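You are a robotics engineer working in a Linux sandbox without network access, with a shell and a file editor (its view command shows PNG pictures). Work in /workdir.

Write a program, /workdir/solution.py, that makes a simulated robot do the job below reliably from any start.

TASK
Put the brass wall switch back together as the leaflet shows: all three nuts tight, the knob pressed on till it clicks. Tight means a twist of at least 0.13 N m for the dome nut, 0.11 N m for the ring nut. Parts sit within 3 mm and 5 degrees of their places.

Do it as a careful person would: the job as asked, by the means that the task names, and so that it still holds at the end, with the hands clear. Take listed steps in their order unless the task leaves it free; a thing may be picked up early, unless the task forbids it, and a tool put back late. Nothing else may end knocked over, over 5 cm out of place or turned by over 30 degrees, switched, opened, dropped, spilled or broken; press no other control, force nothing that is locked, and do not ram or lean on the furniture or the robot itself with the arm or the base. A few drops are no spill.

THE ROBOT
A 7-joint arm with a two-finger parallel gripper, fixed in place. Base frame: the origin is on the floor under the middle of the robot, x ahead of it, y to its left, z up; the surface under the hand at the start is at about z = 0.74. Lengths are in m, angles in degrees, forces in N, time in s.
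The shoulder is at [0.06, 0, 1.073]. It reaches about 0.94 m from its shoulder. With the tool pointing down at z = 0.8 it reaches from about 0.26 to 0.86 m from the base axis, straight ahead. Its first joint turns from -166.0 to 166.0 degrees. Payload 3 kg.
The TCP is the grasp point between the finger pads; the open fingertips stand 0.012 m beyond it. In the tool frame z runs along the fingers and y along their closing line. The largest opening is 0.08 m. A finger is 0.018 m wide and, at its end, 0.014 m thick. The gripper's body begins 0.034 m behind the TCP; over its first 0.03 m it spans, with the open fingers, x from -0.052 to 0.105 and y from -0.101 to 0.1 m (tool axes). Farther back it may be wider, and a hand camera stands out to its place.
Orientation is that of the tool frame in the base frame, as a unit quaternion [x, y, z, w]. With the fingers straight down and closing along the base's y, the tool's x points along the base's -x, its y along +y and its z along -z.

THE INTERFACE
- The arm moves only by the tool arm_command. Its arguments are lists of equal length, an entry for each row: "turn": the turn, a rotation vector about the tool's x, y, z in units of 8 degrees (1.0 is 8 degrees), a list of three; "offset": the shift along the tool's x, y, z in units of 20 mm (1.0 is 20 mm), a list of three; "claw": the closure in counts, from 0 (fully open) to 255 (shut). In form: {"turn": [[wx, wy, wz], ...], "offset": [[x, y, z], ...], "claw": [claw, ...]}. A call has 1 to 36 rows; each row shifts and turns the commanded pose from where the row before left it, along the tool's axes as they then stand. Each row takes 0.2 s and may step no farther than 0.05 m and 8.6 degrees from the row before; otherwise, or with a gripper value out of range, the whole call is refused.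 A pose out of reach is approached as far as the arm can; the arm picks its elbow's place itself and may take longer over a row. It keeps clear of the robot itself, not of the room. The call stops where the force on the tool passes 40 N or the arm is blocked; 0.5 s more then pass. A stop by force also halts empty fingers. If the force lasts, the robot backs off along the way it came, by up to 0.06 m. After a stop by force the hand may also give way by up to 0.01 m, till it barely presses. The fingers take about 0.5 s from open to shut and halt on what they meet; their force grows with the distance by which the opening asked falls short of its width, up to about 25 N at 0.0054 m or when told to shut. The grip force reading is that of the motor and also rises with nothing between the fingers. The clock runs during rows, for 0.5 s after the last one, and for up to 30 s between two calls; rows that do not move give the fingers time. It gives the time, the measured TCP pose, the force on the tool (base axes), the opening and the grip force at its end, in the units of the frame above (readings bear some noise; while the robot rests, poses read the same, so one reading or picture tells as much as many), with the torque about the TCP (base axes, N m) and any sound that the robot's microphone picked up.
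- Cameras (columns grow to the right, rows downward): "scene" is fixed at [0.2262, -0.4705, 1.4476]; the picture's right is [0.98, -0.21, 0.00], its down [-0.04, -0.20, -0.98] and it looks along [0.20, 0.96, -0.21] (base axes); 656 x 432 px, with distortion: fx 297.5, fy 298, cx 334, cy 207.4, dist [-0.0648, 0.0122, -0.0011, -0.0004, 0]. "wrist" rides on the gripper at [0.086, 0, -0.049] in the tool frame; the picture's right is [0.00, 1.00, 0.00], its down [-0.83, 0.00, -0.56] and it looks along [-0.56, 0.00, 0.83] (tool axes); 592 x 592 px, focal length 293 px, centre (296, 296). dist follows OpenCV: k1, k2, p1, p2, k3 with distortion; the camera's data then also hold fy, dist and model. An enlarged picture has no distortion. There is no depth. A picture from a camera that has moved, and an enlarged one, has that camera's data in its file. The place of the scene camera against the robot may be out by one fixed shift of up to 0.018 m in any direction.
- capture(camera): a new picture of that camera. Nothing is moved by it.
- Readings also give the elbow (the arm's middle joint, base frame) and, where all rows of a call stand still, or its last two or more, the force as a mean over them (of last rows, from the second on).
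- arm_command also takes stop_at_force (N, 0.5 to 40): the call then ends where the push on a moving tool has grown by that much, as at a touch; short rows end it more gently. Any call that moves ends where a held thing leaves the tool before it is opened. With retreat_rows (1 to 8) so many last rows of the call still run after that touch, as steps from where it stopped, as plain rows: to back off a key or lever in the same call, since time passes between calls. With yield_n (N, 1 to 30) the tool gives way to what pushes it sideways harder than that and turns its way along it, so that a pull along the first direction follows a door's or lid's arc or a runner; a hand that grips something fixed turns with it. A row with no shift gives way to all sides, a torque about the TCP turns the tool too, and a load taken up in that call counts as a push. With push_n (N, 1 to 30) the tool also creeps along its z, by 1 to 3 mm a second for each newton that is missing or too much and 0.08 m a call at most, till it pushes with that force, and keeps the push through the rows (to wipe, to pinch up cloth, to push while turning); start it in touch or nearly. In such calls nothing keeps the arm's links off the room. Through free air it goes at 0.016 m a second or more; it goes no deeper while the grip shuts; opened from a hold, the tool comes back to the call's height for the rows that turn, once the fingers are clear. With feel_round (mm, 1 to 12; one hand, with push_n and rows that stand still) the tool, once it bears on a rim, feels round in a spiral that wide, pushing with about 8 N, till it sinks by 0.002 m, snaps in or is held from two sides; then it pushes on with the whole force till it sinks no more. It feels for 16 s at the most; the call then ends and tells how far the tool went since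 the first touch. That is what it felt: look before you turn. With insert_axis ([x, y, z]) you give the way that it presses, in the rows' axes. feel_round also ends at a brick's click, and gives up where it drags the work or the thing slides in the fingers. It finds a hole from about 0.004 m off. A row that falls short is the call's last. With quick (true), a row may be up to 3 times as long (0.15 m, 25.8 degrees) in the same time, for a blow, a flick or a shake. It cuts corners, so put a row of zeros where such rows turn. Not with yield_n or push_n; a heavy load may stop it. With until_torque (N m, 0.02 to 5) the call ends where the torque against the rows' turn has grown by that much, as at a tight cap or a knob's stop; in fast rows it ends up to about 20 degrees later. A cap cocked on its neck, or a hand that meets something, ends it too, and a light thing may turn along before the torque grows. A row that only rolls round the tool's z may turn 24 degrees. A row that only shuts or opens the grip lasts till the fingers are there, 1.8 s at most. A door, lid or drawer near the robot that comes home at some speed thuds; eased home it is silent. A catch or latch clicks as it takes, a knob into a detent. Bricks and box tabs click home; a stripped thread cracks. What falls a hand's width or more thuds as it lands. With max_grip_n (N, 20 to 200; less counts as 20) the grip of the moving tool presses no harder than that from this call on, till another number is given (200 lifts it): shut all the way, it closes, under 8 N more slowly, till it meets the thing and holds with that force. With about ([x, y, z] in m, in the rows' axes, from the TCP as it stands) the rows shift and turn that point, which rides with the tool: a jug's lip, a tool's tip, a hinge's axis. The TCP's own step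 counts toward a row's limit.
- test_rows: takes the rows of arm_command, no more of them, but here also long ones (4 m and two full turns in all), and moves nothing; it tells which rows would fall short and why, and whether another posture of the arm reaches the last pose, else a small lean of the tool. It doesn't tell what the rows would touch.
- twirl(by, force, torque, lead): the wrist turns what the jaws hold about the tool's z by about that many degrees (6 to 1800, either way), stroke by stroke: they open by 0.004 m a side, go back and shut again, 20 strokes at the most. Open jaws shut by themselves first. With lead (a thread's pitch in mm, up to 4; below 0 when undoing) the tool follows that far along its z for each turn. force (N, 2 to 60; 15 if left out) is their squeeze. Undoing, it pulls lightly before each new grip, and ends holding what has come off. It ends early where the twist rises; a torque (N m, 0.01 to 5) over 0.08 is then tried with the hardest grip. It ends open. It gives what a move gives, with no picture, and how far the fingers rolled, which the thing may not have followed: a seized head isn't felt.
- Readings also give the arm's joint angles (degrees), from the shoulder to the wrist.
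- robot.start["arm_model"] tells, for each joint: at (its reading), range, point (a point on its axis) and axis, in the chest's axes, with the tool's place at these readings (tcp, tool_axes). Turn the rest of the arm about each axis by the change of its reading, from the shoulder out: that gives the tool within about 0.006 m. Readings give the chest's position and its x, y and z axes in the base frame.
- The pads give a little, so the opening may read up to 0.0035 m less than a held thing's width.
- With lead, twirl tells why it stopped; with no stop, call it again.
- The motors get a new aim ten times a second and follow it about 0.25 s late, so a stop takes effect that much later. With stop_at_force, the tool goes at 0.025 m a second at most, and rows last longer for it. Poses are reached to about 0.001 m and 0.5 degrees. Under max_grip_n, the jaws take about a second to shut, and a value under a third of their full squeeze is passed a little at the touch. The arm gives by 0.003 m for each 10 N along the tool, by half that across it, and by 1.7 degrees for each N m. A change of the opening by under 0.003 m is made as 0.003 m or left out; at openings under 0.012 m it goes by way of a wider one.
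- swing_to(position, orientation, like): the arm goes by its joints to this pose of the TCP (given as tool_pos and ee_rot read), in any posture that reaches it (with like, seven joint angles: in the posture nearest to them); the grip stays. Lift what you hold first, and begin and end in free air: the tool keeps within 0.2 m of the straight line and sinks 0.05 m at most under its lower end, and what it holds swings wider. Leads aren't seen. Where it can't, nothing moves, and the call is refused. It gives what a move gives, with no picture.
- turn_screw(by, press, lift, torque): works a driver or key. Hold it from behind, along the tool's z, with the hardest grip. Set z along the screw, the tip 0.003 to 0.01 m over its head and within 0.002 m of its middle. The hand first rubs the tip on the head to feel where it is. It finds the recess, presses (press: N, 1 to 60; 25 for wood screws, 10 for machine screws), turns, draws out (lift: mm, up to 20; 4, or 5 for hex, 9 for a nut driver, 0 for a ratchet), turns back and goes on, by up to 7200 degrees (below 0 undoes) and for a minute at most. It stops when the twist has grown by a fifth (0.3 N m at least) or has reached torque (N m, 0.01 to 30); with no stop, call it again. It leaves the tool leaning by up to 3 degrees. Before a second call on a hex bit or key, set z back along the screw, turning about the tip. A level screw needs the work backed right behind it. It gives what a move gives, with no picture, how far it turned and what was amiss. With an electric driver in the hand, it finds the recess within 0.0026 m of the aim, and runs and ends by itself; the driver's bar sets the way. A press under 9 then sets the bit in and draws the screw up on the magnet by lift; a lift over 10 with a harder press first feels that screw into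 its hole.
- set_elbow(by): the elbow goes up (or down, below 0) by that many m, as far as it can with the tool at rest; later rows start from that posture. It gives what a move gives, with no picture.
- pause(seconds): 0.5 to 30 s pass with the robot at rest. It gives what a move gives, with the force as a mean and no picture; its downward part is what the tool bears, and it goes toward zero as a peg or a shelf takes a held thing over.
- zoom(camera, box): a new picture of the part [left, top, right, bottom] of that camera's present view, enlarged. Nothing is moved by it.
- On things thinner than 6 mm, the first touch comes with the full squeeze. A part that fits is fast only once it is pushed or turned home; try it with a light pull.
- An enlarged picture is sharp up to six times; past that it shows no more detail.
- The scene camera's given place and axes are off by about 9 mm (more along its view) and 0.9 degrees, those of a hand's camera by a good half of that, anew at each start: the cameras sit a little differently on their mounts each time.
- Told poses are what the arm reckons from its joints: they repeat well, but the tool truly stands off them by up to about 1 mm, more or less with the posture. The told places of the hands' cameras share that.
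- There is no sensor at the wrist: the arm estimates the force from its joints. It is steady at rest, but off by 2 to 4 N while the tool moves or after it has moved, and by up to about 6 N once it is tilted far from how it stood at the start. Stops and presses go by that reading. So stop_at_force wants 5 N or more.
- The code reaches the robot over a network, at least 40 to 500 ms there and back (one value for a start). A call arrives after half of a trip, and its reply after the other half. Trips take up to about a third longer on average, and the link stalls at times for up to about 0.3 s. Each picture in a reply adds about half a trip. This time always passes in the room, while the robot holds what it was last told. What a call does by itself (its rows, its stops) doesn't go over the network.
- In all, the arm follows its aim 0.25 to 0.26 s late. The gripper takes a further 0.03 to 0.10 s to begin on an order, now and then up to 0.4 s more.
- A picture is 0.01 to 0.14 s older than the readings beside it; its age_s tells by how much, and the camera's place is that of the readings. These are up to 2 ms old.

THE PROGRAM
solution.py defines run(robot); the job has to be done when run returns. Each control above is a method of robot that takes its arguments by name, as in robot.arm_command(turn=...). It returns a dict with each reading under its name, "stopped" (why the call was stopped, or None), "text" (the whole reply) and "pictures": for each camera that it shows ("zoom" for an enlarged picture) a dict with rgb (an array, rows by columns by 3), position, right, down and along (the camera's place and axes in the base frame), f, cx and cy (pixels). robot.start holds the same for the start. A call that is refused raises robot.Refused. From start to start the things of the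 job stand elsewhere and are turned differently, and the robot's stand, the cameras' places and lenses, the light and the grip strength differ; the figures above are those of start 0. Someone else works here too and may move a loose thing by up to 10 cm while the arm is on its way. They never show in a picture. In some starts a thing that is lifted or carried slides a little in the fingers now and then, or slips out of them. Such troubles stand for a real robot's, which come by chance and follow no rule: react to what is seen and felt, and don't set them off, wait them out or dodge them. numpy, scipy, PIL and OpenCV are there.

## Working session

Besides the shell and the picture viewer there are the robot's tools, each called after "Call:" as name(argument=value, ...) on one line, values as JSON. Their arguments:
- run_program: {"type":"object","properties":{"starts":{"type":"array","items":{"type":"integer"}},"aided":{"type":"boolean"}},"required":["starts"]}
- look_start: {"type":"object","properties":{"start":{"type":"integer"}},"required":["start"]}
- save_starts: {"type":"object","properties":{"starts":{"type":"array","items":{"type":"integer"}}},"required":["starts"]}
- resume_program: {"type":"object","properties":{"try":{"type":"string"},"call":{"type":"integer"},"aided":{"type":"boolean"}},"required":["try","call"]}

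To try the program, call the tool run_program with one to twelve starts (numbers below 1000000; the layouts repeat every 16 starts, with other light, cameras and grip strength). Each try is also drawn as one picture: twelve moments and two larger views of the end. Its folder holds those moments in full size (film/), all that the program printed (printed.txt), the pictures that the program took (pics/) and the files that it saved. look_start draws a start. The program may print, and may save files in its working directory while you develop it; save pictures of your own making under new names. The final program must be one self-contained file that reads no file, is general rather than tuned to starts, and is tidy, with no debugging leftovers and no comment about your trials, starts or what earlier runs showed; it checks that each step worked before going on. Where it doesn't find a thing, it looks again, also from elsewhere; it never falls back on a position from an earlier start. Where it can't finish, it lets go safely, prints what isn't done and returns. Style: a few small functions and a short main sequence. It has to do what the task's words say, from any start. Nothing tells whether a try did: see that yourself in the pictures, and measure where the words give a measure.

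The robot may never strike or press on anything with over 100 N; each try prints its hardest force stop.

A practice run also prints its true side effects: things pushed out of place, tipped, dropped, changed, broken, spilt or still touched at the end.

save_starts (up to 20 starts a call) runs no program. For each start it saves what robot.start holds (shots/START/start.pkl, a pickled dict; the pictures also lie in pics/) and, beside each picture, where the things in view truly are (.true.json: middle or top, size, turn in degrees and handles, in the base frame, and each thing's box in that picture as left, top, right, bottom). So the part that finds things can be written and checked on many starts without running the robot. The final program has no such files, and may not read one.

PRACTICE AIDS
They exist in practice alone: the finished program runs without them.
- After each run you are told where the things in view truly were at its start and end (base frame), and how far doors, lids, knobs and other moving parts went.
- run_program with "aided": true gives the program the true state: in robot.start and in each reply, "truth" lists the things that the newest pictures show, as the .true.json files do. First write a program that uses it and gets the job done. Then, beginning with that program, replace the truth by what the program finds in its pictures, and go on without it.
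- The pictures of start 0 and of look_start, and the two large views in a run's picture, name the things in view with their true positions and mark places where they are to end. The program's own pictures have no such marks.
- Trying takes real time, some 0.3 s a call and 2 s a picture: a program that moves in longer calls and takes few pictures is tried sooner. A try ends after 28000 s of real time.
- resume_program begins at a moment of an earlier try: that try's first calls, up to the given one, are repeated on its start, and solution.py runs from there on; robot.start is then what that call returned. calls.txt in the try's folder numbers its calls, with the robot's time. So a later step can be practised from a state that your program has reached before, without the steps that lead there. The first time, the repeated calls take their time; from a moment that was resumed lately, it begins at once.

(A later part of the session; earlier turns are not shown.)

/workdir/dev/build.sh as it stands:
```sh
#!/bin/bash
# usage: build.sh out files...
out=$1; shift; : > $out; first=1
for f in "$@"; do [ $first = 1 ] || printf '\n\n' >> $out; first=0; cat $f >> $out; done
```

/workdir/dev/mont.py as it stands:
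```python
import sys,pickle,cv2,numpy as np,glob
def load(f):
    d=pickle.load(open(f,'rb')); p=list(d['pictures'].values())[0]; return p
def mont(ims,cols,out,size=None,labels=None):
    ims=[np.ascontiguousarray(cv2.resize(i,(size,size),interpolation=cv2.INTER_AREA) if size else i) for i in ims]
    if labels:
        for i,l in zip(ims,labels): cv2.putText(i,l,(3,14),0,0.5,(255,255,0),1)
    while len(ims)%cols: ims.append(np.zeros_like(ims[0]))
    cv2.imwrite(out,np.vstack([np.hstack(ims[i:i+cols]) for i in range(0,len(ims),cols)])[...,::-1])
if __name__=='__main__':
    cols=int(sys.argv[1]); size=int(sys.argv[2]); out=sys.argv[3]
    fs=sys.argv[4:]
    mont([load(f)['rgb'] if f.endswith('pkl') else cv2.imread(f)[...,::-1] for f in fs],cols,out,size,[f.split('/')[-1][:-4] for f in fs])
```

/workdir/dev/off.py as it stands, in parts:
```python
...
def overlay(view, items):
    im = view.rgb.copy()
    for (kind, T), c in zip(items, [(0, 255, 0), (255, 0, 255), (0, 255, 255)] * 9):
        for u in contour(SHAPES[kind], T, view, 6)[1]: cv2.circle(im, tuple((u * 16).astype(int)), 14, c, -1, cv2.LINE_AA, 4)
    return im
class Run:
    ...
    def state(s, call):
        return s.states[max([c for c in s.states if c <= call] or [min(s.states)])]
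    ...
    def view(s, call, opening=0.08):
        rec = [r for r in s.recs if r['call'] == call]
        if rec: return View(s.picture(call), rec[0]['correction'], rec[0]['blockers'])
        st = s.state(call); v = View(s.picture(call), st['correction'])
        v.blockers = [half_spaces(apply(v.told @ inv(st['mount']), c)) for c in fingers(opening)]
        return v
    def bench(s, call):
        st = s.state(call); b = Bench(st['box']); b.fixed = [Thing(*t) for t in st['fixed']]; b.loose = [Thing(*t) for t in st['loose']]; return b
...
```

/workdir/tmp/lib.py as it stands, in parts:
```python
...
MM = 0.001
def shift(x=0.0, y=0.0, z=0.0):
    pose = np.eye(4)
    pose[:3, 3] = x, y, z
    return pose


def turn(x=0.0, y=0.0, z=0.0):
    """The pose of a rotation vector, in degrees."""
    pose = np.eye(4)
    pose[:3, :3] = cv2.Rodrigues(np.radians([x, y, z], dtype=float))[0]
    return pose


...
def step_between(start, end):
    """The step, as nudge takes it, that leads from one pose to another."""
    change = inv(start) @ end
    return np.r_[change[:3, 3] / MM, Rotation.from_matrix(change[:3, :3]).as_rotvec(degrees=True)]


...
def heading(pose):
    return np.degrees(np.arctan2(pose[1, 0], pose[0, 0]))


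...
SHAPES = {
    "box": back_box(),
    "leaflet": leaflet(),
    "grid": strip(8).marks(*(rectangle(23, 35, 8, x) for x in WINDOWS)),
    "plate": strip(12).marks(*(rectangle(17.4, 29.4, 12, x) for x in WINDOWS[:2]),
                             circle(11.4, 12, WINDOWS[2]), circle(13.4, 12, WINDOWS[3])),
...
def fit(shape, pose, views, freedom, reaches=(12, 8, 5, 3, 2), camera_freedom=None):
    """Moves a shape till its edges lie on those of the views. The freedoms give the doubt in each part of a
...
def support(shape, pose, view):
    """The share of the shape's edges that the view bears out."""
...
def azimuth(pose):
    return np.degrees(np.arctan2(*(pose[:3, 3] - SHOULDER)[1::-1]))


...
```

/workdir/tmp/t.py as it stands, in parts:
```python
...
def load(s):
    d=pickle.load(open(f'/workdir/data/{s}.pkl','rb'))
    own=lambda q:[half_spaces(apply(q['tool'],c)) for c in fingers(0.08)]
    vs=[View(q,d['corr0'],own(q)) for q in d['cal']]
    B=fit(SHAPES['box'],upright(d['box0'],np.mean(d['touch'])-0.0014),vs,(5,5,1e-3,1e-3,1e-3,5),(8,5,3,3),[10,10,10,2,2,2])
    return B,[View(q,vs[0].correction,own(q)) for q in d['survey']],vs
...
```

```bash
cd /workdir && for s in 0 1 2 3 5 6 7 8 10 11 12 13; do grep -h "mount" runs/020_start$s/log.txt | cut -c1-140 | sed "s/^/s$s /"; done; grep -h "sight\|refit box\|refit grid\|inspect grid\|inspect plate\|lower" runs/020_start6/log.txt | cut -c1-100 | head -40
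```

```text
s0 24 46 mount [-0.5 -4.3  7.9  0.2  0.4 -0.5] [487.1 432.1 740.3] -44.9038 [0.7 0.7 0.7 0.8 0.7 0.8 0.8 0.8]
s1 24 46 mount [ 0.3 -2.   0.7 -0.1 -0.2 -0. ] [558.7 431.2 740.2] -45.0354 [0.8 0.7 0.7 0.8 0.8 0.8 0.7 0.8]
s2 24 46 mount [-5.9 -2.5  5.2  0.1 -0.5 -0.2] [487.9 502.  741.3] -44.9722 [0.7 0.7 0.7 0.7 0.8 0.8 0.8 0.8]
s3 24 48 mount [-4.3  2.5 -6.4 -0.   0.  -0.4] [749.1 -40.  739.9] -90.0582 [0.7 0.7 0.6 0.9 0.9 0.7 0.8 0.8]
s5 26 64 mount [ 5.4 -2.4 10.1 -0.1  0.3  0.1] [593.4 466.6 740.1] -44.9528 [0.7 0.7 0.8 0.8 0.8 0.8 0.8 0.8]
s6 32 95 mount [ 7.1  1.3  6.   0.  -0.5 -0. ] [521.3 468.6 739.5] -44.7859 [0.7 0.7 0.7 0.8 0.7 0.7 0.8 0.7]
s7 28 75 mount [  0.2   1.6 -15.2  -0.1   0.2   0.4] [487.3 502.  740.7] -44.9151 [0.8 0.8 0.8 0.8 0.8 0.8 0.8 0.8]
s8 24 55 mount [ 0.8 -3.4 -6.6  0.1  0.3 -0.6] [593.7 466.2 740.3] -44.9951 [0.7 0.8 0.7 0.8 0.8 0.8 0.8 0.8]
s10 24 52 mount [ 0.2 -4.6  2.2  0.1  0.3  0.1] [628.6 432.4 740. ] -44.9117 [0.7 0.7 0.7 0.8 0.7 0.6 0.6 0.8]
s11 28 72 mount [-3.4 -2.4 -2.7 -0.1  0.4 -0.1] [594.1 537.  740.5] -44.9622 [0.7 0.8 0.7 0.8 0.8 0.8 0.8 0.8]
s12 32 101 mount [ 2.5  0.9  2.8 -0.3  0.  -0. ] [488.3 430.7 740.2] -45.0472 [0.7 0.8 0.7 0.8 0.8 0.8 0.8 0.8]
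s13 24 53 mount [-1.  -3.6 -2.2  0.3 -0.5  0.2] [452.1 467.7 740.2] -45.0133 [0.7 0.8 0.7 0.9 0.8 0.7 0.7 0.6]
3 3 sight 0.25 [937.8  59.8 742.6]
3 3 sight 0.21 [ 943.7 -143.6  739.7]
5 14 sight 0.22 [ 954.5 -161.1  742.5]
5 14 sight 0.22 [ 887.9 -108.3  722.7]
7 24 sight 0.22 [977.8 120.4 755.7]
7 24 sight 0.23 [908.5 125.6 746.7]
9 36 sight 0.28 [ 361.3 -378.4  739.5]
9 36 sight 0.32 [ 493.3 -446.1  723.2]
11 52 sight 0.7 [520.8 463.3 743.2]
19 70 sight 0.73 [516.2 467.1 742.4]
19 70 sight 0.75 [521.1 462.5 744.1]
19 70 sight 0.76 [525.9 468.6 743.1]
19 70 sight 0.82 [521.3 475.1 744.6]
63 177 lower -0.0 [-0.8, -2.3, 4.1] False
103 269 refit box 0.53 [-0.   0.1 -0.  -0.   0.   0. ] 
106 274 lower 26.3 [1.3, -2.5, 0.5] True
107 276 lower 26.3 [0.5, -1.6, 0.0] True
108 277 lower 26.3 [0.6, -1.9, 0.3] True
112 280 refit box 0.41 [-0.   0.3 -0.   0.   0.   0. ] 
115 285 lower 26.4 [1.4, -2.3, 0.9] True
116 286 lower 26.3 [0.0, -2.5, 3.6] True
117 288 lower 26.3 [0.5, -1.3, 1.4] True
121 290 refit box 0.47 [ 0.1  0.3 -0.  -0.   0.   0.1] 
168 406 refit box 0.6 [-0.1  0.1 -0.   0.   0.   0. ] 
171 411 lower 26.6 [1.1, -2.5, 0.6] True
172 413 lower 26.4 [1.8, -2.6, -0.3] True
173 414 lower 26.4 [1.4, -1.6, -0.5] True
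177 416 refit box 0.28 [-0.  -0.1 -0.  -0.   0.  -0. ] 
180 422 lower 26.5 [1.3, -1.1, 1.0] True
181 423 lower 26.5 [1.7, -1.0, 1.3] True
182 425 lower 26.5 [1.7, -0.1, 0.7] True
186 427 refit box 0.53 [-0.1  0.3 -0.  -0.   0.   0.1] 
189 436 lower -0.3 [1.3, -1.8, 1.8] True
194 442 inspect grid 0.92 [ 1.1 -0.5 -0.9 -0.5  0.7  0.2] T[ 1.3 -0.4  1.4] y135 t0
209 462 refit grid 0.95 [ 0.3  0.1  0.1  0.  -0.  -0. ] T[ 1.  -0.3  1.3] y135 t0
212 472 lower 0.2 [2.0, -3.4, 0.6] True
232 498 refit grid 0.97 [ 0.1  0.4  0.1  0.  -0.   0.2] T[ 0.9 -0.6  1.3] y136 t0
235 508 lower 0.1 [-0.4, -1.9, 0.7] True
256 539 lower -0.9 [1.4, -3.5, 2.9] False
272 561 refit grid 0.93 [ 0.   0.4  0.3  0.  -0.   0. ] T[ 1.  -0.7  1.1] y135 t0
```

```bash
cd /workdir && cat > dev/t11.py <<'E'
exec(open('/workdir/dev/off.py').read())
for s in range(16):
    st=pickle.load(open(f'/workdir/shots/{s}/start.pkl','rb')); B=pickle.load(open('/workdir/tmp/boxes.pkl','rb'))[s]
    B=B if isinstance(B,np.ndarray) else B[0]
    print(s, round(azimuth(shift(*st['tool_pos']))), round(azimuth(B)), end=' | ')
print()
r=Run('020_start6'); print(list(r.files)[:14])
views=[r.view(c) for c in (13,15,17,19,21,23,25,27)]; b=r.bench(40)
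true=shift(0.5232,0.4664,0.7395)@turn(z=-45)
mont([overlay(v,[('box',b.box)]) for v in views],4,'tmp/a.png',480)
for dx in (0,1,2,3,4):
    for v in views: v.correction=r.state(40)['correction']
    p=fit(SHAPES['box'],b.box@shift(dx*MM),views,(5,5,.001,.001,.001,5),(5,3,3),[10,10,10,1,1,1])
    print(dx,p[:3,3]*1000,heading(p),step_between(np.eye(4),views[0].correction),np.mean([support(SHAPES['box'],p,v) for v in views]))
E
python dev/t11.py
```

```text
0 66 45 | 1 74 41 | 2 87 50 | 3 47 -3 | 4 74 41 | 5 93 41 | 6 34 45 | 7 55 50 | 8 86 41 | 9 97 41 | 10 58 37 | 11 55 45 | 12 28 45 | 13 75 50 | 14 95 45 | 15 78 49 | 
[3, 5, 7, 9, 11, 13, 15, 17, 19, 21, 23, 25, 27, 37]
0 [521.2 468.6 739.5] -44.77936974014854 [ 7.1  1.6  6.2  0.1 -0.5 -0. ] 0.6989818885922432
1 [521.4 468.4 739.5] -44.830931626672516 [ 7.1  1.5  6.4  0.1 -0.5  0. ] 0.699745312333107
2 [521.9 467.9 739.5] -44.47566746619375 [ 7.5  1.5  6.7  0.1 -0.6 -0.4] 0.6657812595367432
3 [522.4 467.4 739.5] -44.67641812885018 [ 7.2  1.7  6.1  0.1 -0.5 -0.2] 0.6319271437823772
4 [523.5 466.3 739.5] -44.67068155696909 [ 7.2  1.6  6.3  0.1 -0.5 -0.2] 0.6075403466820717
```

View /workdir/tmp/a.png

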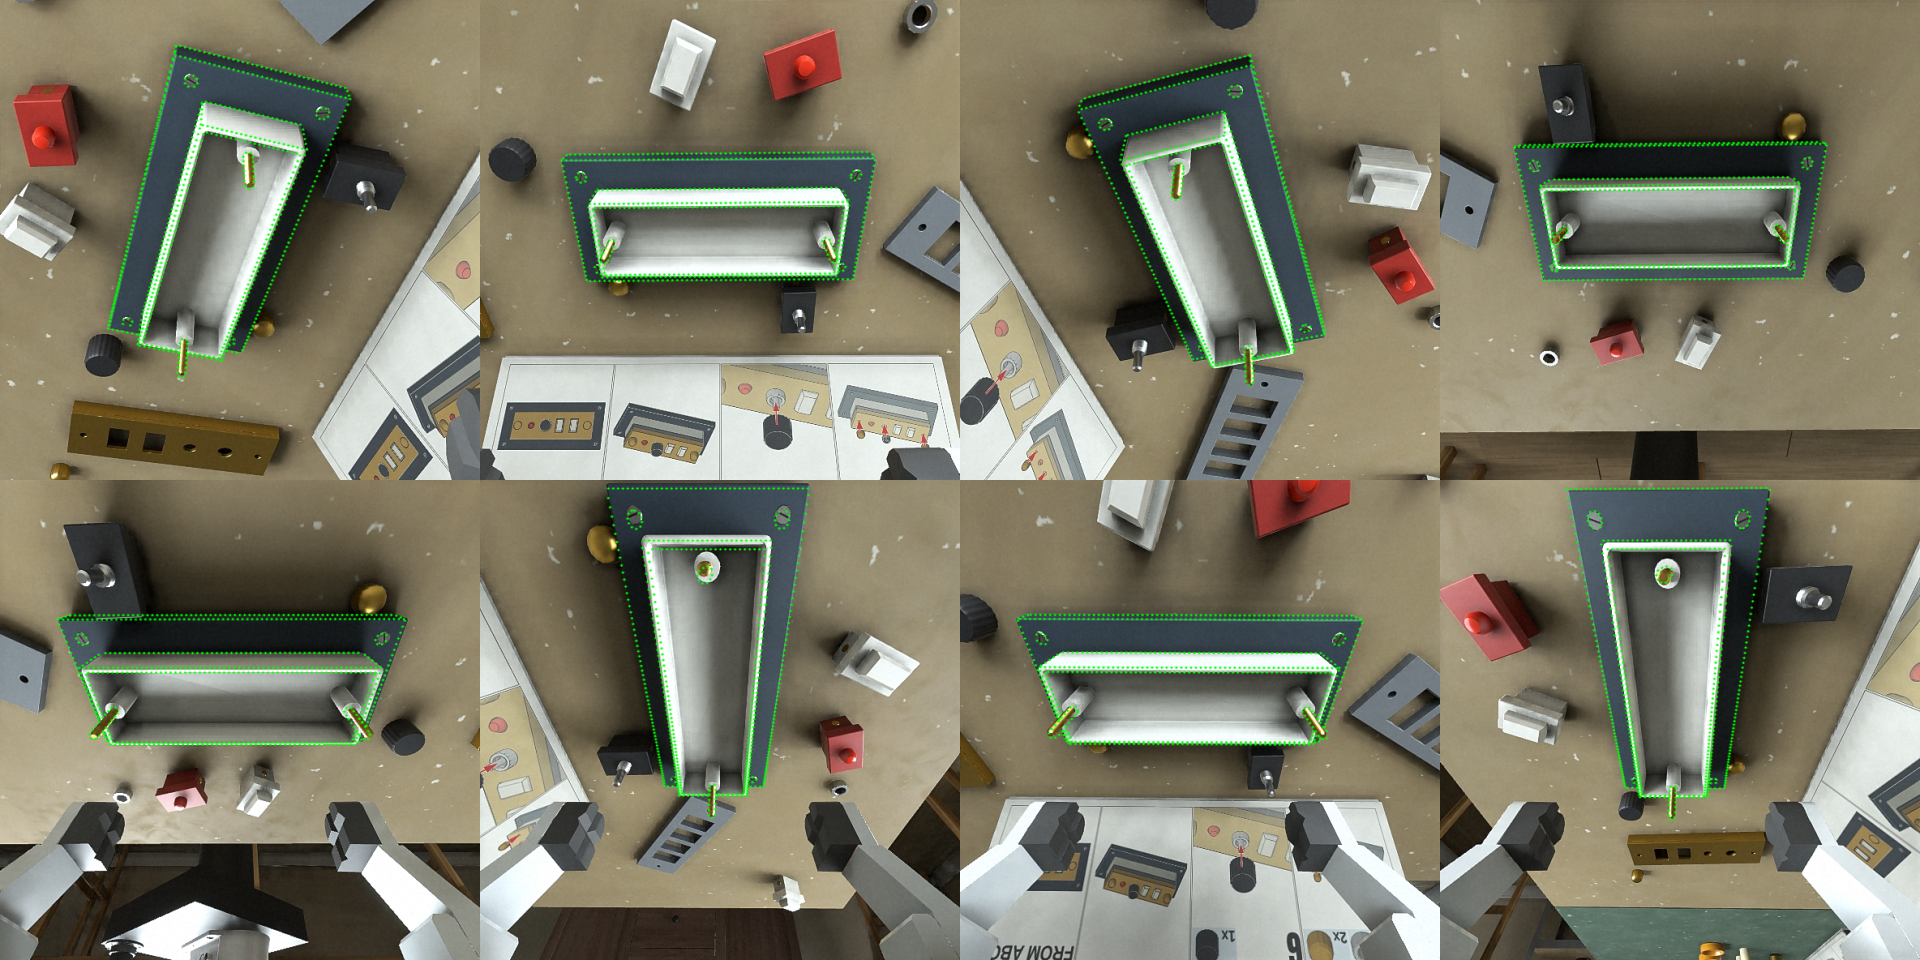

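```bash
cd /workdir; wc -l src/* dev/*; cat src/00_head* src/10_geometry* src/20_parts*
```

```text
     8 src/00_head.py
    90 src/10_geometry.py
   106 src/20_parts.py
   116 src/30_vision.py
    74 src/35_search.py
   101 src/40_hand.py
    79 src/45_room.py
   139 src/50_bench.py
   131 src/60_handling.py
   122 src/70_fitting.py
    22 src/90_main.py
     4 dev/build.sh
    37 dev/c1.py
    23 dev/c2.py
    66 dev/cal0.py
    13 dev/e1.py
    23 dev/e2.py
    31 dev/e3.py
    20 dev/e4.py
    22 dev/e5.py
    21 dev/e6.py
    23 dev/e7.py
    31 dev/e8.py
    33 dev/e9.py
    89 dev/geo.py
    75 dev/helper.py
    27 dev/layouts.py
    68 dev/lib0.py
    90 dev/lib1.py
    13 dev/mont.py
    39 dev/off.py
    13 dev/stat.py
    10 dev/t1.py
     6 dev/t10.py
    14 dev/t11.py
    15 dev/t2.py
    28 dev/t3.py
    16 dev/t4.py
    33 dev/t5.py
    20 dev/t6.py
    20 dev/t7.py
    19 dev/t8.py
    14 dev/t9.py
    10 dev/truth.py
  1954 total
"""Puts the brass wall switch together: grid, four modules, cover plate, three nuts, knob."""
from dataclasses import dataclass

import cv2
import numpy as np
from numpy.linalg import inv, norm
from scipy.spatial import ConvexHull
from scipy.spatial.transform import Rotation
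MM = 0.001


def shift(x=0.0, y=0.0, z=0.0):
    pose = np.eye(4)
    pose[:3, 3] = x, y, z
    return pose


def turn(x=0.0, y=0.0, z=0.0):
    """The pose of a rotation vector, in degrees."""
    pose = np.eye(4)
    pose[:3, :3] = cv2.Rodrigues(np.radians([x, y, z], dtype=float))[0]
    return pose


def nudge(step):
    """The pose of a small step: a shift in mm and a rotation vector in degrees."""
    return shift(*np.multiply(step[:3], MM)) @ turn(*step[3:])


def step_between(start, end):
    """The step, as nudge takes it, that leads from one pose to another."""
    change = inv(start) @ end
    return np.r_[change[:3, 3] / MM, Rotation.from_matrix(change[:3, :3]).as_rotvec(degrees=True)]


def apply(pose, points):
    return np.asarray(points) @ pose[:3, :3].T + pose[:3, 3]


def heading(pose):
    return np.degrees(np.arctan2(pose[1, 0], pose[0, 0]))


def wrap(angle, period=360.0):
    return (angle + period / 2) % period - period / 2


def upright(pose, z):
    return shift(*pose[:2, 3], z) @ turn(z=heading(pose))


def lattice(xs, ys, z):
    return np.stack(np.broadcast_arrays(xs, ys[:, None], z), -1)


def rectangle(length, width, z, x=0.0):
    return MM * np.array([[x + i * length / 2, j * width / 2, z] for i, j in ((1, 1), (-1, 1), (-1, -1), (1, -1))])


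def circle(diameter, z, x=0.0, y=0.0):
    angles = np.linspace(0, 2 * np.pi, 24, endpoint=False)
    return MM * np.c_[x + diameter / 2 * np.cos(angles), y + diameter / 2 * np.sin(angles), np.full(24, z)]


def sides(corners):
    return np.stack([corners, np.roll(corners, -1, 0)], 1)


def half_spaces(corners):
    return np.unique(ConvexHull(corners).equations.round(7), axis=0)


class Shape:
    """A rigid thing as convex solids, the edges that show on it and points on its surface. Its origin is the
    middle of its foot; measures are given in mm."""

    def __init__(self):
        self.solids, self.rounds, self.edges, self.points = [], [], np.zeros((0, 2, 3)), np.zeros((0, 3))

    def solid(self, corners, points):
        self.solids.append(half_spaces(corners))
        self.points = np.vstack([self.points, corners, points])
        return self

    def marks(self, *loops):
        self.edges = np.concatenate([self.edges] + [sides(loop) for loop in loops])
        return self

    def block(self, length, width, bottom, top, taper=0.0):
        low, high = rectangle(length, width, bottom), rectangle(length - 2 * taper, width - 2 * taper, top)
        self.edges = np.concatenate([self.edges, np.stack([low, high], 1)])
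        xs, ys = (np.linspace(-half, half, int(half / 0.003) + 2) for half in high[0, :2])
        return self.marks(low, high).solid(np.vstack([low, high]), lattice(xs, ys, top * MM).reshape(-1, 3))

    def turned(self, *profile, x=0.0):
        """A round solid from its (diameter, height) pairs."""
        self.rounds.append(np.vstack([circle(diameter, z, x) for diameter, z in profile]))
        return self.solid(self.rounds[-1], self.rounds[-1].mean(0))
STUDS = (-76.0, 76.0)
WINDOWS = (-46.5, -15.5, 15.5, 46.5)


def module():
    return Shape().block(22, 34, 1, 20).block(27, 42, 20, 28)


def strip(thickness):
    return Shape().block(176, 58, 0, thickness).marks(*(circle(6, thickness, x) for x in STUDS))


def back_box():
    box = Shape().block(220, 100, 0, 13.4).block(176.3, 58.2, 15.3, 41.8).marks(rectangle(170, 53, 42.7))
    for x in STUDS:
        box.turned((5, 42), (5, 68), (3, 70), x=x).marks(*(circle(7.3, 15, np.sign(x) * 98, y) for y in (-38, 38)))
    return box


def leaflet():
    face = MM * np.array([[210, 0, 1], [-210, 0, 1], [-210, 138, 264], [210, 138, 264]])
    points = np.linspace(np.linspace(face[0], face[1], 36), np.linspace(face[3], face[2], 36), 26).reshape(-1, 3)
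    return Shape().marks(face).solid(np.vstack([face, face + (0, 2 * MM, -MM)]), points)


SHAPES = {
    "box": back_box(),
    "leaflet": leaflet(),
    "grid": strip(8).marks(*(rectangle(23, 35, 8, x) for x in WINDOWS)),
    "plate": strip(12).marks(*(rectangle(17.4, 29.4, 12, x) for x in WINDOWS[:2]),
                             circle(11.4, 12, WINDOWS[2]), circle(13.4, 12, WINDOWS[3])),
    "rocker": module().block(16, 28, 28, 34.3).block(16, 28, 34.3, 37.5, taper=2),
    "dimmer": module().turned((10, 28), (10, 37), (8.5, 38)).turned((6, 38), (6, 50), (4, 51)),
    "lamp": module().turned((12, 28), (12, 33.7), (8, 36.5)).marks(circle(8, 36.5)),
    "dome": Shape().turned((17.7, 0), (17.7, 8.5), (17, 10.2), (15.5, 11.7), (13, 13), (9.6, 14.1), (5.6, 14.8), (1.2, 15)),
    "ring": Shape().turned((17.5, 0), (17.5, 8)).marks(circle(17.3, 8), circle(10.8, 8)),
    "knob": Shape().turned((26.8, 0), (26.8, 17), (24, 20)).marks(circle(24, 20)),
}

# The height at which each thing's colour is sought, and that colour against the table's.
COLOURS = {
    "box": (13, (0.62, 0.72, 0.9)),
    "grid": (8, (0.91, 0.98, 1.1)),
    "plate": (12, (0.76, 0.71, 0.52)),
    "rocker": (28, (1.2, 1.26, 1.4)),
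    "lamp": (24, (1.03, 0.66, 0.7)),
    "dimmer": (24, (0.62, 0.66, 0.75)),
    "knob": (15, (0.62, 0.66, 0.75)),
    "dome": (8, (0.87, 0.81, 0.6)),
    "ring": (6, (0.8, 0.85, 0.94)),
}
ROUND = ("dome", "ring", "knob")
PITCH = {"dome": 0.8 * MM, "ring": 1.5 * MM}


@dataclass(eq=False)
class Step:
    """A part's seat along the box and over the table, the thing that guides it there, and the height at which its
    foot meets that thing (mm)."""
    kind: str
    x: float
    z: float
    guide: str
    entry: float

    def seat(self, box):
        return box @ shift(self.x * MM, 0, self.z * MM)


STEPS = [Step("grid", 0, 43, "box", 70),
         *(Step(kind, x, 31, "grid", 51) for kind, x in zip(("rocker", "rocker", "dimmer", "lamp"), WINDOWS)),
         Step("plate", 0, 51, "box", 72),
         Step("ring", WINDOWS[2], 63, "dimmer", 72.3),
         *(Step("dome", x, 63, "box", 68) for x in STUDS),
         Step("knob", WINDOWS[2], 72, "dimmer", 82)]


@dataclass(eq=False)
class Thing:
    kind: str
    pose: np.ndarray

    @property
    def shape(self):
        return SHAPES[self.kind]

    @property
    def points(self):
        return apply(self.pose, self.shape.points)

    @property
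    def solids(self):
        return [planes @ inv(self.pose) for planes in self.shape.solids]

    def crate(self, margin):
        """The corners of an upright block round the thing."""
        length, width, height = 2 * abs(self.shape.points).max(0) / MM * (1, 1, 0.5) + margin * np.array([2, 2, 1])
        return apply(self.pose, np.vstack([rectangle(length, width, 0), rectangle(length, width, height)]))


def points_of(things):
    return np.vstack([thing.points for thing in things])


def solids_of(things):
    return [solid for thing in things for solid in thing.solids]
```

```bash
cd /workdir; cat src/30_vision* src/35_search*
```

```text
class View:
    """A picture, with the camera's told pose, the correction to it, and what may stand in the way."""

    def __init__(self, picture, correction, blockers=()):
        axes = Rotation.from_matrix(np.c_[picture["right"], picture["down"], picture["along"]])
        self.told = shift(*picture["position"])
        self.told[:3, :3] = axes.as_matrix()
        self.correction, self.blockers = correction, list(blockers)
        self.focal, self.centre = picture["f"], np.array([picture["cx"], picture["cy"]]) - 0.5
        self.rgb = np.asarray(picture["rgb"])
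        self.tones = cv2.GaussianBlur(np.sqrt(self.rgb.astype(np.float32) + 4), (0, 0), 0.7)

    @property
    def camera(self):
        return self.told @ self.correction

    def pixels(self, local):
        return self.centre + self.focal * local[..., :2] / np.maximum(local[..., 2:], 1e-3)

    def project(self, points):
        return self.pixels(apply(inv(self.camera), points))

    def scale(self, pose):
        """Pixels to the metre at a place."""
        return self.focal / norm((self.camera - pose)[:3, 3])

    def contains(self, pixels, margin=3):
        return ((pixels > margin) & (pixels < np.array(self.rgb.shape[1::-1]) - 1 - margin)).all(-1)


def hidden(points, eye, solids):
    """Which points lie behind one of the convex solids, as seen from the eye."""
    behind = np.zeros(len(points), bool)
    for planes in solids:
        rate = (eye - points) @ planes[:, :3].T
        reach = -(points @ planes[:, :3].T + planes[:, 3] + 0.08 * MM) / np.where(abs(rate) < 1e-12, 1e-12, rate)
        behind |= np.where(rate < 0, reach, 0).max(1).clip(0) < np.where(rate >= 0, reach, 1).min(1)
    return behind


def contour(shape, pose, view, spacing=4.0):
    """Points along the edges that the view should show: in the shape's frame, as pixels, and their normals."""
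    edges = [shape.edges]
    for corners in shape.rounds:
        outline = cv2.convexHull(view.project(apply(pose, corners)).astype(np.float32), returnPoints=False)
        edges.append(sides(corners[outline.ravel()]))
    edges = np.concatenate(edges)
    ends = view.project(apply(pose, edges))
    runs = ends[:, 1] - ends[:, 0]
    lengths = np.linalg.norm(runs, axis=1).clip(1e-6, 2000)
    along = np.interp(np.arange(spacing / 2, lengths.sum(), spacing), np.r_[0, lengths.cumsum()], np.arange(len(edges) + 1))
    index, share = along.astype(int), (along % 1)[:, None]
    points = edges[index, 0] * (1 - share) + edges[index, 1] * share
    normals = runs[index, ::-1] * [1, -1] / np.linalg.norm(runs[index], axis=1, keepdims=True).clip(1e-6)
    world = apply(pose, points)
    pixels = view.project(world)
    shown = view.contains(pixels)
    solids = [planes @ inv(pose) for planes in shape.solids] + view.blockers
    shown[shown] = ~hidden(world[shown], view.camera[:3, 3], solids)
    return points[shown], pixels[shown], normals[shown]


def nearest_edges(view, pixels, normals, reach):
    """How far along each normal the picture has its likeliest edge, and how clear that edge is (0 to 1)."""
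    steps = np.arange(-reach - 1, reach + 1.01, 0.5)
    profile = 0
    for aside in (-1.5, 0, 1.5):
        spots = (pixels + aside * normals[:, ::-1] * [1, -1])[:, None] + steps[:, None] * normals[:, None]
        profile += cv2.remap(view.tones, spots.astype(np.float32), None, cv2.INTER_LINEAR, borderMode=cv2.BORDER_REPLICATE) / 3
    slope = np.linalg.norm(profile[:, 2:] - profile[:, :-2], axis=2)
    before, here, after, steps = slope[:, :-2], slope[:, 1:-1], slope[:, 2:], steps[2:-2]
    peaks = (here >= before) & (here >= after)
    best = np.arange(len(pixels)), (np.sqrt(here) * peaks * np.exp(-(steps / reach) ** 2)).argmax(1)
    fine = (before[best] - after[best]) / (before[best] - 2 * here[best] + after[best] - 1e-9)
    return steps[best[1]] + fine.clip(-1, 1) / 4, ((here[best] - 0.08) / 0.4).clip(0, 1) * peaks.any(1)


def fit(shape, pose, views, freedom, reaches=(12, 8, 5, 3, 2), camera_freedom=None):
    """Moves a shape till its edges lie on those of the views. The freedoms give the doubt in each part of a
    step (see nudge); with camera_freedom the views' correction is fitted too."""
    doubt = np.r_[freedom, camera_freedom or []]
    step, correction = np.zeros(len(doubt)), views[0].correction

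    def misses(trial):
        moved, camera = pose @ nudge(trial[:6]), correction @ nudge(trial[6:]) if camera_freedom else correction
        return np.concatenate([((view.pixels(apply(inv(view.told @ camera) @ moved, points)) - goals) * normals).sum(1)
                               for view, points, normals, goals, _ in matches])

    for reach in reaches:
        matches = []
        for view in views:
            points, pixels, normals = contour(shape, pose @ nudge(step[:6]), view)
            if len(points):
                offsets, clarity = nearest_edges(view, pixels, normals, reach)
                matches.append((view, points, normals, pixels + offsets[:, None] * normals, clarity))
        if not matches:
            break
        miss, clarity = misses(step), np.concatenate([match[-1] for match in matches])
        slopes = np.stack([(misses(step + probe) - miss) / 1e-3 for probe in np.eye(len(step)) * 1e-3], 1)
        change, stiffness = np.zeros(len(step)), 10 / doubt ** 2
        for _ in range(8):
            weighted = slopes.T * clarity / (1 + ((miss + slopes @ change) * 4 / reach) ** 2)
            change = -np.linalg.solve(weighted @ slopes + np.diag(stiffness), weighted @ miss + stiffness * step)
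        step += change
        for view in views if camera_freedom else ():
            view.correction = correction @ nudge(step[6:])
    return pose @ nudge(step[:6])


def support(shape, pose, view):
    """The share of the shape's edges that the view bears out."""
    _, pixels, normals = contour(shape, pose, view)
    if len(pixels) < 12:
        return 0.0
    offsets, clarity = nearest_edges(view, pixels, normals, 5)
    return float(np.mean(np.sqrt(clarity) * (abs(offsets) < 1.6)))
def colour_spots(kind, views, frame, area, count=1, taken=(), cell=2 * MM):
    """The places in an area (x0, x1, y0, y1) of a frame that most have a thing's colour, and how much they have it.
    Taken are the corners of things that are known."""
    height, tint = COLOURS[kind]
    xs, ys = np.arange(*area[:2], cell), np.arange(*area[2:], cell)
    spots, tint = apply(frame, lattice(xs, ys, height * MM)), np.log(tint)
    likeness, seen = np.zeros(spots.shape[:2]), 0.2
    for view in views:
        pixels, eye = view.project(spots), view.camera[:3, 3]
        shown = view.contains(pixels) & (eye[2] - spots[..., 2] > 0.6 * norm(eye - spots, axis=2))
        shown[shown] = ~hidden(spots[shown], eye, view.blockers)
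        if shown.any():
            tones = np.log(cv2.remap(view.tones, pixels.astype(np.float32), None, cv2.INTER_LINEAR)[shown])
            off = tones - np.median(tones, 0) - tint
            likeness[shown] += np.exp(-(off.mean(1) / 0.35) ** 2 - off.var(1) / tint.var() * 3)
            seen = seen + shown
    likeness = likeness / seen
    for corners in taken:
        outline = cv2.convexHull(((apply(inv(frame), corners)[:, :2] - area[::2]) / cell).astype(np.int32))
        cv2.fillConvexPoly(likeness, outline, 0)
    radius = norm(SHAPES[kind].points[:, :2], axis=1).max() / cell
    likeness, found = cv2.GaussianBlur(likeness, (0, 0), radius / 2), []
    for _ in range(count):
        row, column = np.unravel_index(likeness.argmax(), likeness.shape)
        found.append((frame @ shift(xs[column], ys[row]), likeness[row, column]))
        cv2.circle(likeness, (int(column), int(row)), int(radius + 5), 0, -1)
    return found


def edge_map(view, scale):
    """The picture's edges as vectors: the angle is twice the edge's own, the length tends to 1 with its contrast."""
    down, across = np.gradient(cv2.GaussianBlur(view.tones, (0, 0), scale / 2), 1 / scale, axis=(0, 1))
    edges = ((across + 1j * down) ** 2).sum(2)
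    return (np.dstack([edges.real, edges.imag]) / (abs(edges)[..., None] + 0.05)).astype(np.float32)


def match(shape, pose, views, span, angles, cell, plane=None):
    """Tries all shifts within a span and all the angles, in the x-y plane of a frame (its own if none is given),
    and gives the pose at which the shape's edges fit best."""
    plane = pose if plane is None else plane
    steps = np.arange(-span, span + cell / 2, cell)
    moves = lattice(steps, steps, 0).reshape(-1, 3) @ plane[:3, :3].T
    poses = [plane @ turn(z=angle) @ inv(plane) @ pose for angle in angles]
    scores = np.zeros((len(poses), len(moves)))
    for view in [view for view in views if view.contains(view.project(apply(pose, shape.points))).any()]:
        scale = cell * view.scale(pose)
        edges = edge_map(view, scale)
        for row, turned in zip(scores, poses):
            points, _, normals = contour(shape, turned, view, 2 * scale)
            if len(points):
                pixels = view.pixels(apply(inv(view.camera) @ turned, points)[:, None] + moves @ view.camera[:3, :3])
                wanted = np.c_[normals[:, 0] ** 2 - normals[:, 1] ** 2, 2 * normals.prod(1)] / (len(points) + 5)
                row += np.einsum("ijk,ik->j", cv2.remap(edges, pixels.astype(np.float32), None, cv2.INTER_LINEAR), wanted)
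    angle, move = np.unravel_index(scores.argmax(), scores.shape)
    return shift(*moves[move]) @ poses[angle]


def settle(shape, pose, views, freedom, reach):
    """Fits a shape that is within reach of its place; gives its pose and how well the views bear it out."""
    widest = max(4, reach * max(view.scale(pose) for view in views))
    pose = fit(shape, pose, views, freedom, np.geomspace(widest, 2, 6).round())
    shares = [support(shape, pose, view) for view in views]
    return pose, np.mean([share for share in shares if share] or [0])


def pin_down(kind, pose, views, angles=None):
    """The pose of a thing that stands near a place, however it is turned, and how well the views bear it out."""
    shape = SHAPES[kind]
    size = np.ptp(shape.points, axis=0)[:2].max()
    if angles is None:
        angles = [0] if kind in ROUND else np.arange(0, 360 if kind == "plate" else 180, np.degrees(7 * MM / size))
    cell = 1.5 * MM + size / 300
    pose = match(shape, pose, views, 12 * MM + size / 7, angles, cell)
    return settle(shape, pose, views, (3, 3, 0.01, 0.01, 0.01, 0.01 if kind in ROUND else 5), 1.5 * cell)
```

```bash
cd /workdir; cat src/40_hand* src/45_room*
```

```text
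DOWN = turn(y=180)
SHOULDER = np.array([0.06, 0.0, 1.073])
ROLL_RANGE = (-105, 195)
OPEN = 0.08
TIPS = 12 * MM


class Setback(Exception):
    """Something went wrong that another attempt may put right."""


def azimuth(pose):
    return np.degrees(np.arctan2(*(pose[:3, 3] - SHOULDER)[1::-1]))


def yaw(tool):
    """Where the hand camera looks, counted on the turn that the wrist can make."""
    middle = azimuth(tool) + np.mean(ROLL_RANGE)
    return middle + wrap(heading(tool @ turn(z=90)) - 90 - middle)


def tool_at(place, roll):
    """The tool pointing down at a place, its camera looking that many degrees left of straight out."""
    return shift(*place[:3, 3]) @ turn(z=azimuth(place) + roll) @ DOWN


def raised(tool, z):
    return shift(z=z - tool[2, 3]) @ tool


def path(start, goal, stride):
    """Poses along a straight line, turning the way that the wrist allows."""
    first, last = yaw(start), yaw(goal)
    lean, way = step_between(turn(z=-first) @ start, turn(z=-last) @ goal)[3:], (goal - start)[:3, 3]
    count = int(max(norm(way) / stride, (norm(lean) + abs(last - first)) / 8)) + 1
    return [shift(*start[:3, 3] + way * share) @ turn(z=(last - first) * share) @ shift(*-start[:3, 3]) @ start @ turn(*lean * share)
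            for share in np.linspace(0, 1, count + 1)]


def fingers(opening):
    """The corners of the fingers' tips and shanks, in the tool frame."""
    tip, shank = ((0, 12), (14.5, 12), (14.5, -8), (0, -8)), ((7, -8), (16, -4), (27, -22), (27, -34), (17, -34))
    return [np.array([(x * MM, side * (opening / 2 + y * MM), z * MM) for x in (-half, half) for y, z in outline])
            for half, outline in ((9.5, tip), (11, shank)) for side in (-1, 1)]


class Hand:
    """The gripper and its camera. The load is the part that it holds, with its pose in the tool frame."""

    def __init__(self, robot):
        self.robot, self.reply, self.load = robot, robot.start, None
        self.aim, self.asked, self.correction = self.pose, self.opening, np.eye(4)
        self.mount = inv(self.pose) @ View(robot.start["pictures"]["wrist"], self.correction).told

    @property
    def pose(self):
        return shift(*self.reply["tool_pos"]) @ turn(*Rotation.from_quat(self.reply["ee_rot"]).as_rotvec(degrees=True))

    @property
    def opening(self):
        return self.reply["grip_width"]

    def rows(self, steps, openings=None, **guard):
        """Runs steps (see nudge), each with an opening if these are given; tells whether all of them ran."""
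        steps, openings = np.array(steps, float), openings or [self.asked] * len(steps)
        self.asked = openings[-1]
        self.reply = self.robot.arm_command(offset=(steps[:, :3] / 20).tolist(), turn=(steps[:, 3:] / 8).tolist(),
                                            claw=[round(255 * (1 - min(width / OPEN, 1))) for width in openings], **guard)
        if self.load and self.opening < 4 * MM:
            self.aim, self.load = self.pose, None
            raise Setback("a part slipped out of the fingers")
        return not self.reply["stopped"]

    def move(self, goal, stride=0.04, **guard):
        """Goes straight to a pose; tells whether it got there."""
        poses = path(self.aim, goal, stride) + [goal]
        steps = [step_between(*pair) for pair in zip(poses, poses[1:])]
        free = all(self.rows(steps[first:first + 36], **guard) for first in range(0, len(steps), 36))
        miss = step_between(goal, self.pose)
        arrived = free and norm(miss[:3]) < 5 and norm(miss[3:]) < 3
        self.aim = goal @ nudge(0.3 * miss * (not guard)) if arrived else self.pose
        if not arrived and not guard: log("short", miss, self.reply["stopped"])  # DEV
        return arrived

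    def grip(self, opening):
        self.load = None
        self.rows([np.zeros(6)], [opening])

    def look(self, points=None, blockers=()):
        """A view of the points, enlarged to fit them, or else of what lies before the fingers."""
        whole = self.robot.start["pictures"]["wrist"]
        size = len(whole["rgb"])
        half, middle = size / 3, np.array([size / 2, size / 3])
        if points is not None:
            local = apply(inv(self.pose @ self.mount @ self.correction), points)
            pixels = size / 2 + whole["f"] * local[:, :2] / local[:, 2:].clip(1e-3)
            half = np.clip(np.ptp(pixels, axis=0).max() / 2 + 10, size / 12 + 1, size / 2)
            middle = np.clip((pixels.min(0) + pixels.max(0)) / 2, half, size - half)
        reply = self.robot.zoom(camera="wrist", box=np.r_[middle - half, middle + half].round().astype(int).tolist())
        own = [half_spaces(apply(self.pose, corners)) for corners in fingers(self.opening)]
        return View(reply["pictures"]["zoom"], self.correction, own + list(blockers))
# The gripper's body, its camera and the wrist with a margin, as blocks in the tool frame (low and high corner, mm).
BODY = [[(-26, -104, -60), (26, 104, -31)], [(-35, -107, -165), (35, 107, -57)], [(-57, -25, -88), (-23, 25, -40)],
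        [(66, -21, -92), (110, 21, -43)], [(23, -13, -108), (80, 13, -65)], [(-50, -50, -300), (50, 50, -110)]]
FULL_STRETCH = 0.712


def wrist(tool):
    """Where the arm's wrist joint stands for a pose of the tool."""
    toward = apply(inv(tool), SHOULDER) * (1, 1, 0)
    return apply(tool, (0, 0, -0.207) + 0.088 * toward / norm(toward))


def slack(tool):
    """How much of the arm's reach a pose leaves; below zero it can't be taken."""
    roll = yaw(tool) - azimuth(tool)
    return FULL_STRETCH - norm(wrist(tool) - SHOULDER) if ROLL_RANGE[0] <= roll <= ROLL_RANGE[1] else -1.0


def clearance(tool, opening, points, table, load=None):
    """How far the hand and its load, at a pose, stay from the points, and its body from the table."""
    half = opening / 2 / MM
    blocks = BODY + [np.sort([(-x, side * half, top), (x, side * (half + thickness), bottom)], 0)
                     for x, thickness, top, bottom in ((9.5, 14.3, -9, 12), (11, 27, -34, -6)) for side in (-1, 1)]
    blocks = np.array(blocks + ([[load.points.min(0) / MM, load.points.max(0) / MM]] if load else [])) * MM
    local = apply(inv(tool), points[norm(points[:, :2] - tool[:2, 3], axis=1) < 0.2])[:, None]
    gap = np.maximum(blocks[:, 0] - local, local - blocks[:, 1]).max(2).min(initial=1)
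    lowest = tool[2, 3] + (blocks[:len(BODY)] * tool[2, :3]).min(1).sum(1).min()
    return min(gap, lowest - table, norm(points - wrist(tool), axis=1).min() - 0.075)


@dataclass
class Grasp:
    """A way to hold a part: the tool's pose in the part's frame, the opening to come with and the width held."""
    tool: np.ndarray
    opening: float
    width: float
    direct: bool
    cost: float
    note: tuple = ()  # DEV


def holds(kind):
    """Each hold: where along the part (mm), the closing line's turn from its y, the width held, the spare opening
    and the height of the fingertips (mm), and whether the part can be fitted from this hold."""
    if kind in ("grid", "plate"):
        bar, width, tips = (0, 8, 1.7) if kind == "grid" else (-31, 13.6, 2.5)
        return ([(x, angle, 58, 10, tips, True) for x in (0, -15, 15, -30, 30) for angle in (0, 180)]
                + [(bar, angle, width, 16.5 - width, 2, False) for angle in (90, 270)])
    if kind in ROUND:
        width, tips = {"dome": (17.7, 4), "ring": (17.5, 2.5), "knob": (26.8, 6)}[kind]
        return [(0, angle, width, spare, tips, True) for angle in range(0, 360, 15) for spare in (8, 4.5)]
    return [(0, angle, 42 if angle % 180 == 0 else 27, 8, 21.5, angle % 180 == 0) for angle in range(0, 360, 90)]


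def grasps(kind, leans):
    """All holds at all the leans; a leaning tool has the low corner of its fingertips at the hold's height."""
    for x, angle, width, spare, tips, direct in holds(kind):
        for lean in leans:
            tool = turn(z=angle) @ DOWN @ turn(y=lean)
            low = np.array([-np.sign(tool[2, 0].round(6)) * 9 * MM, 0, TIPS])
            grip = tool[:3, :3] @ (low * (0.4, 0, 0.8))
            tool = shift(x * MM - grip[0], -grip[1], tips * MM - tool[2, :3] @ low) @ tool
            cost = abs(lean) / 10 + abs(x) / 10 + max(8 - spare, 0) / 1.5
            yield Grasp(tool, (width + spare) * MM, width * MM, direct and not lean, cost, (x, angle, lean, spare))


def best_grasp(part, others, leans=range(-40, 41, 8), direct=False):
    """The grasp of a part that has most room and reach to spare, and its merit; one to fit it from comes first."""
    points, best = points_of(others), (None, -np.inf)
    for grasp in grasps(part.kind, [0] if direct else leans):
        tool = part.pose @ grasp.tool
        most = 8 + min(slack(tool) / MM, 30) / 6 - grasp.cost + 3 * grasp.direct
        if slack(tool) > 0 and most > best[1] and (grasp.direct or not direct):
            room = clearance(tool, grasp.opening, points, part.pose[2, 3]) / MM
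            merit = most - 1.5 * max(5 - room, 0) - 0.3 * max(10 - room, 0)
            if room > 0.8 and merit > best[1]:
                best = grasp, merit
                grasp.note += (round(room, 1), round(slack(tool) / MM))  # DEV
    return best
```

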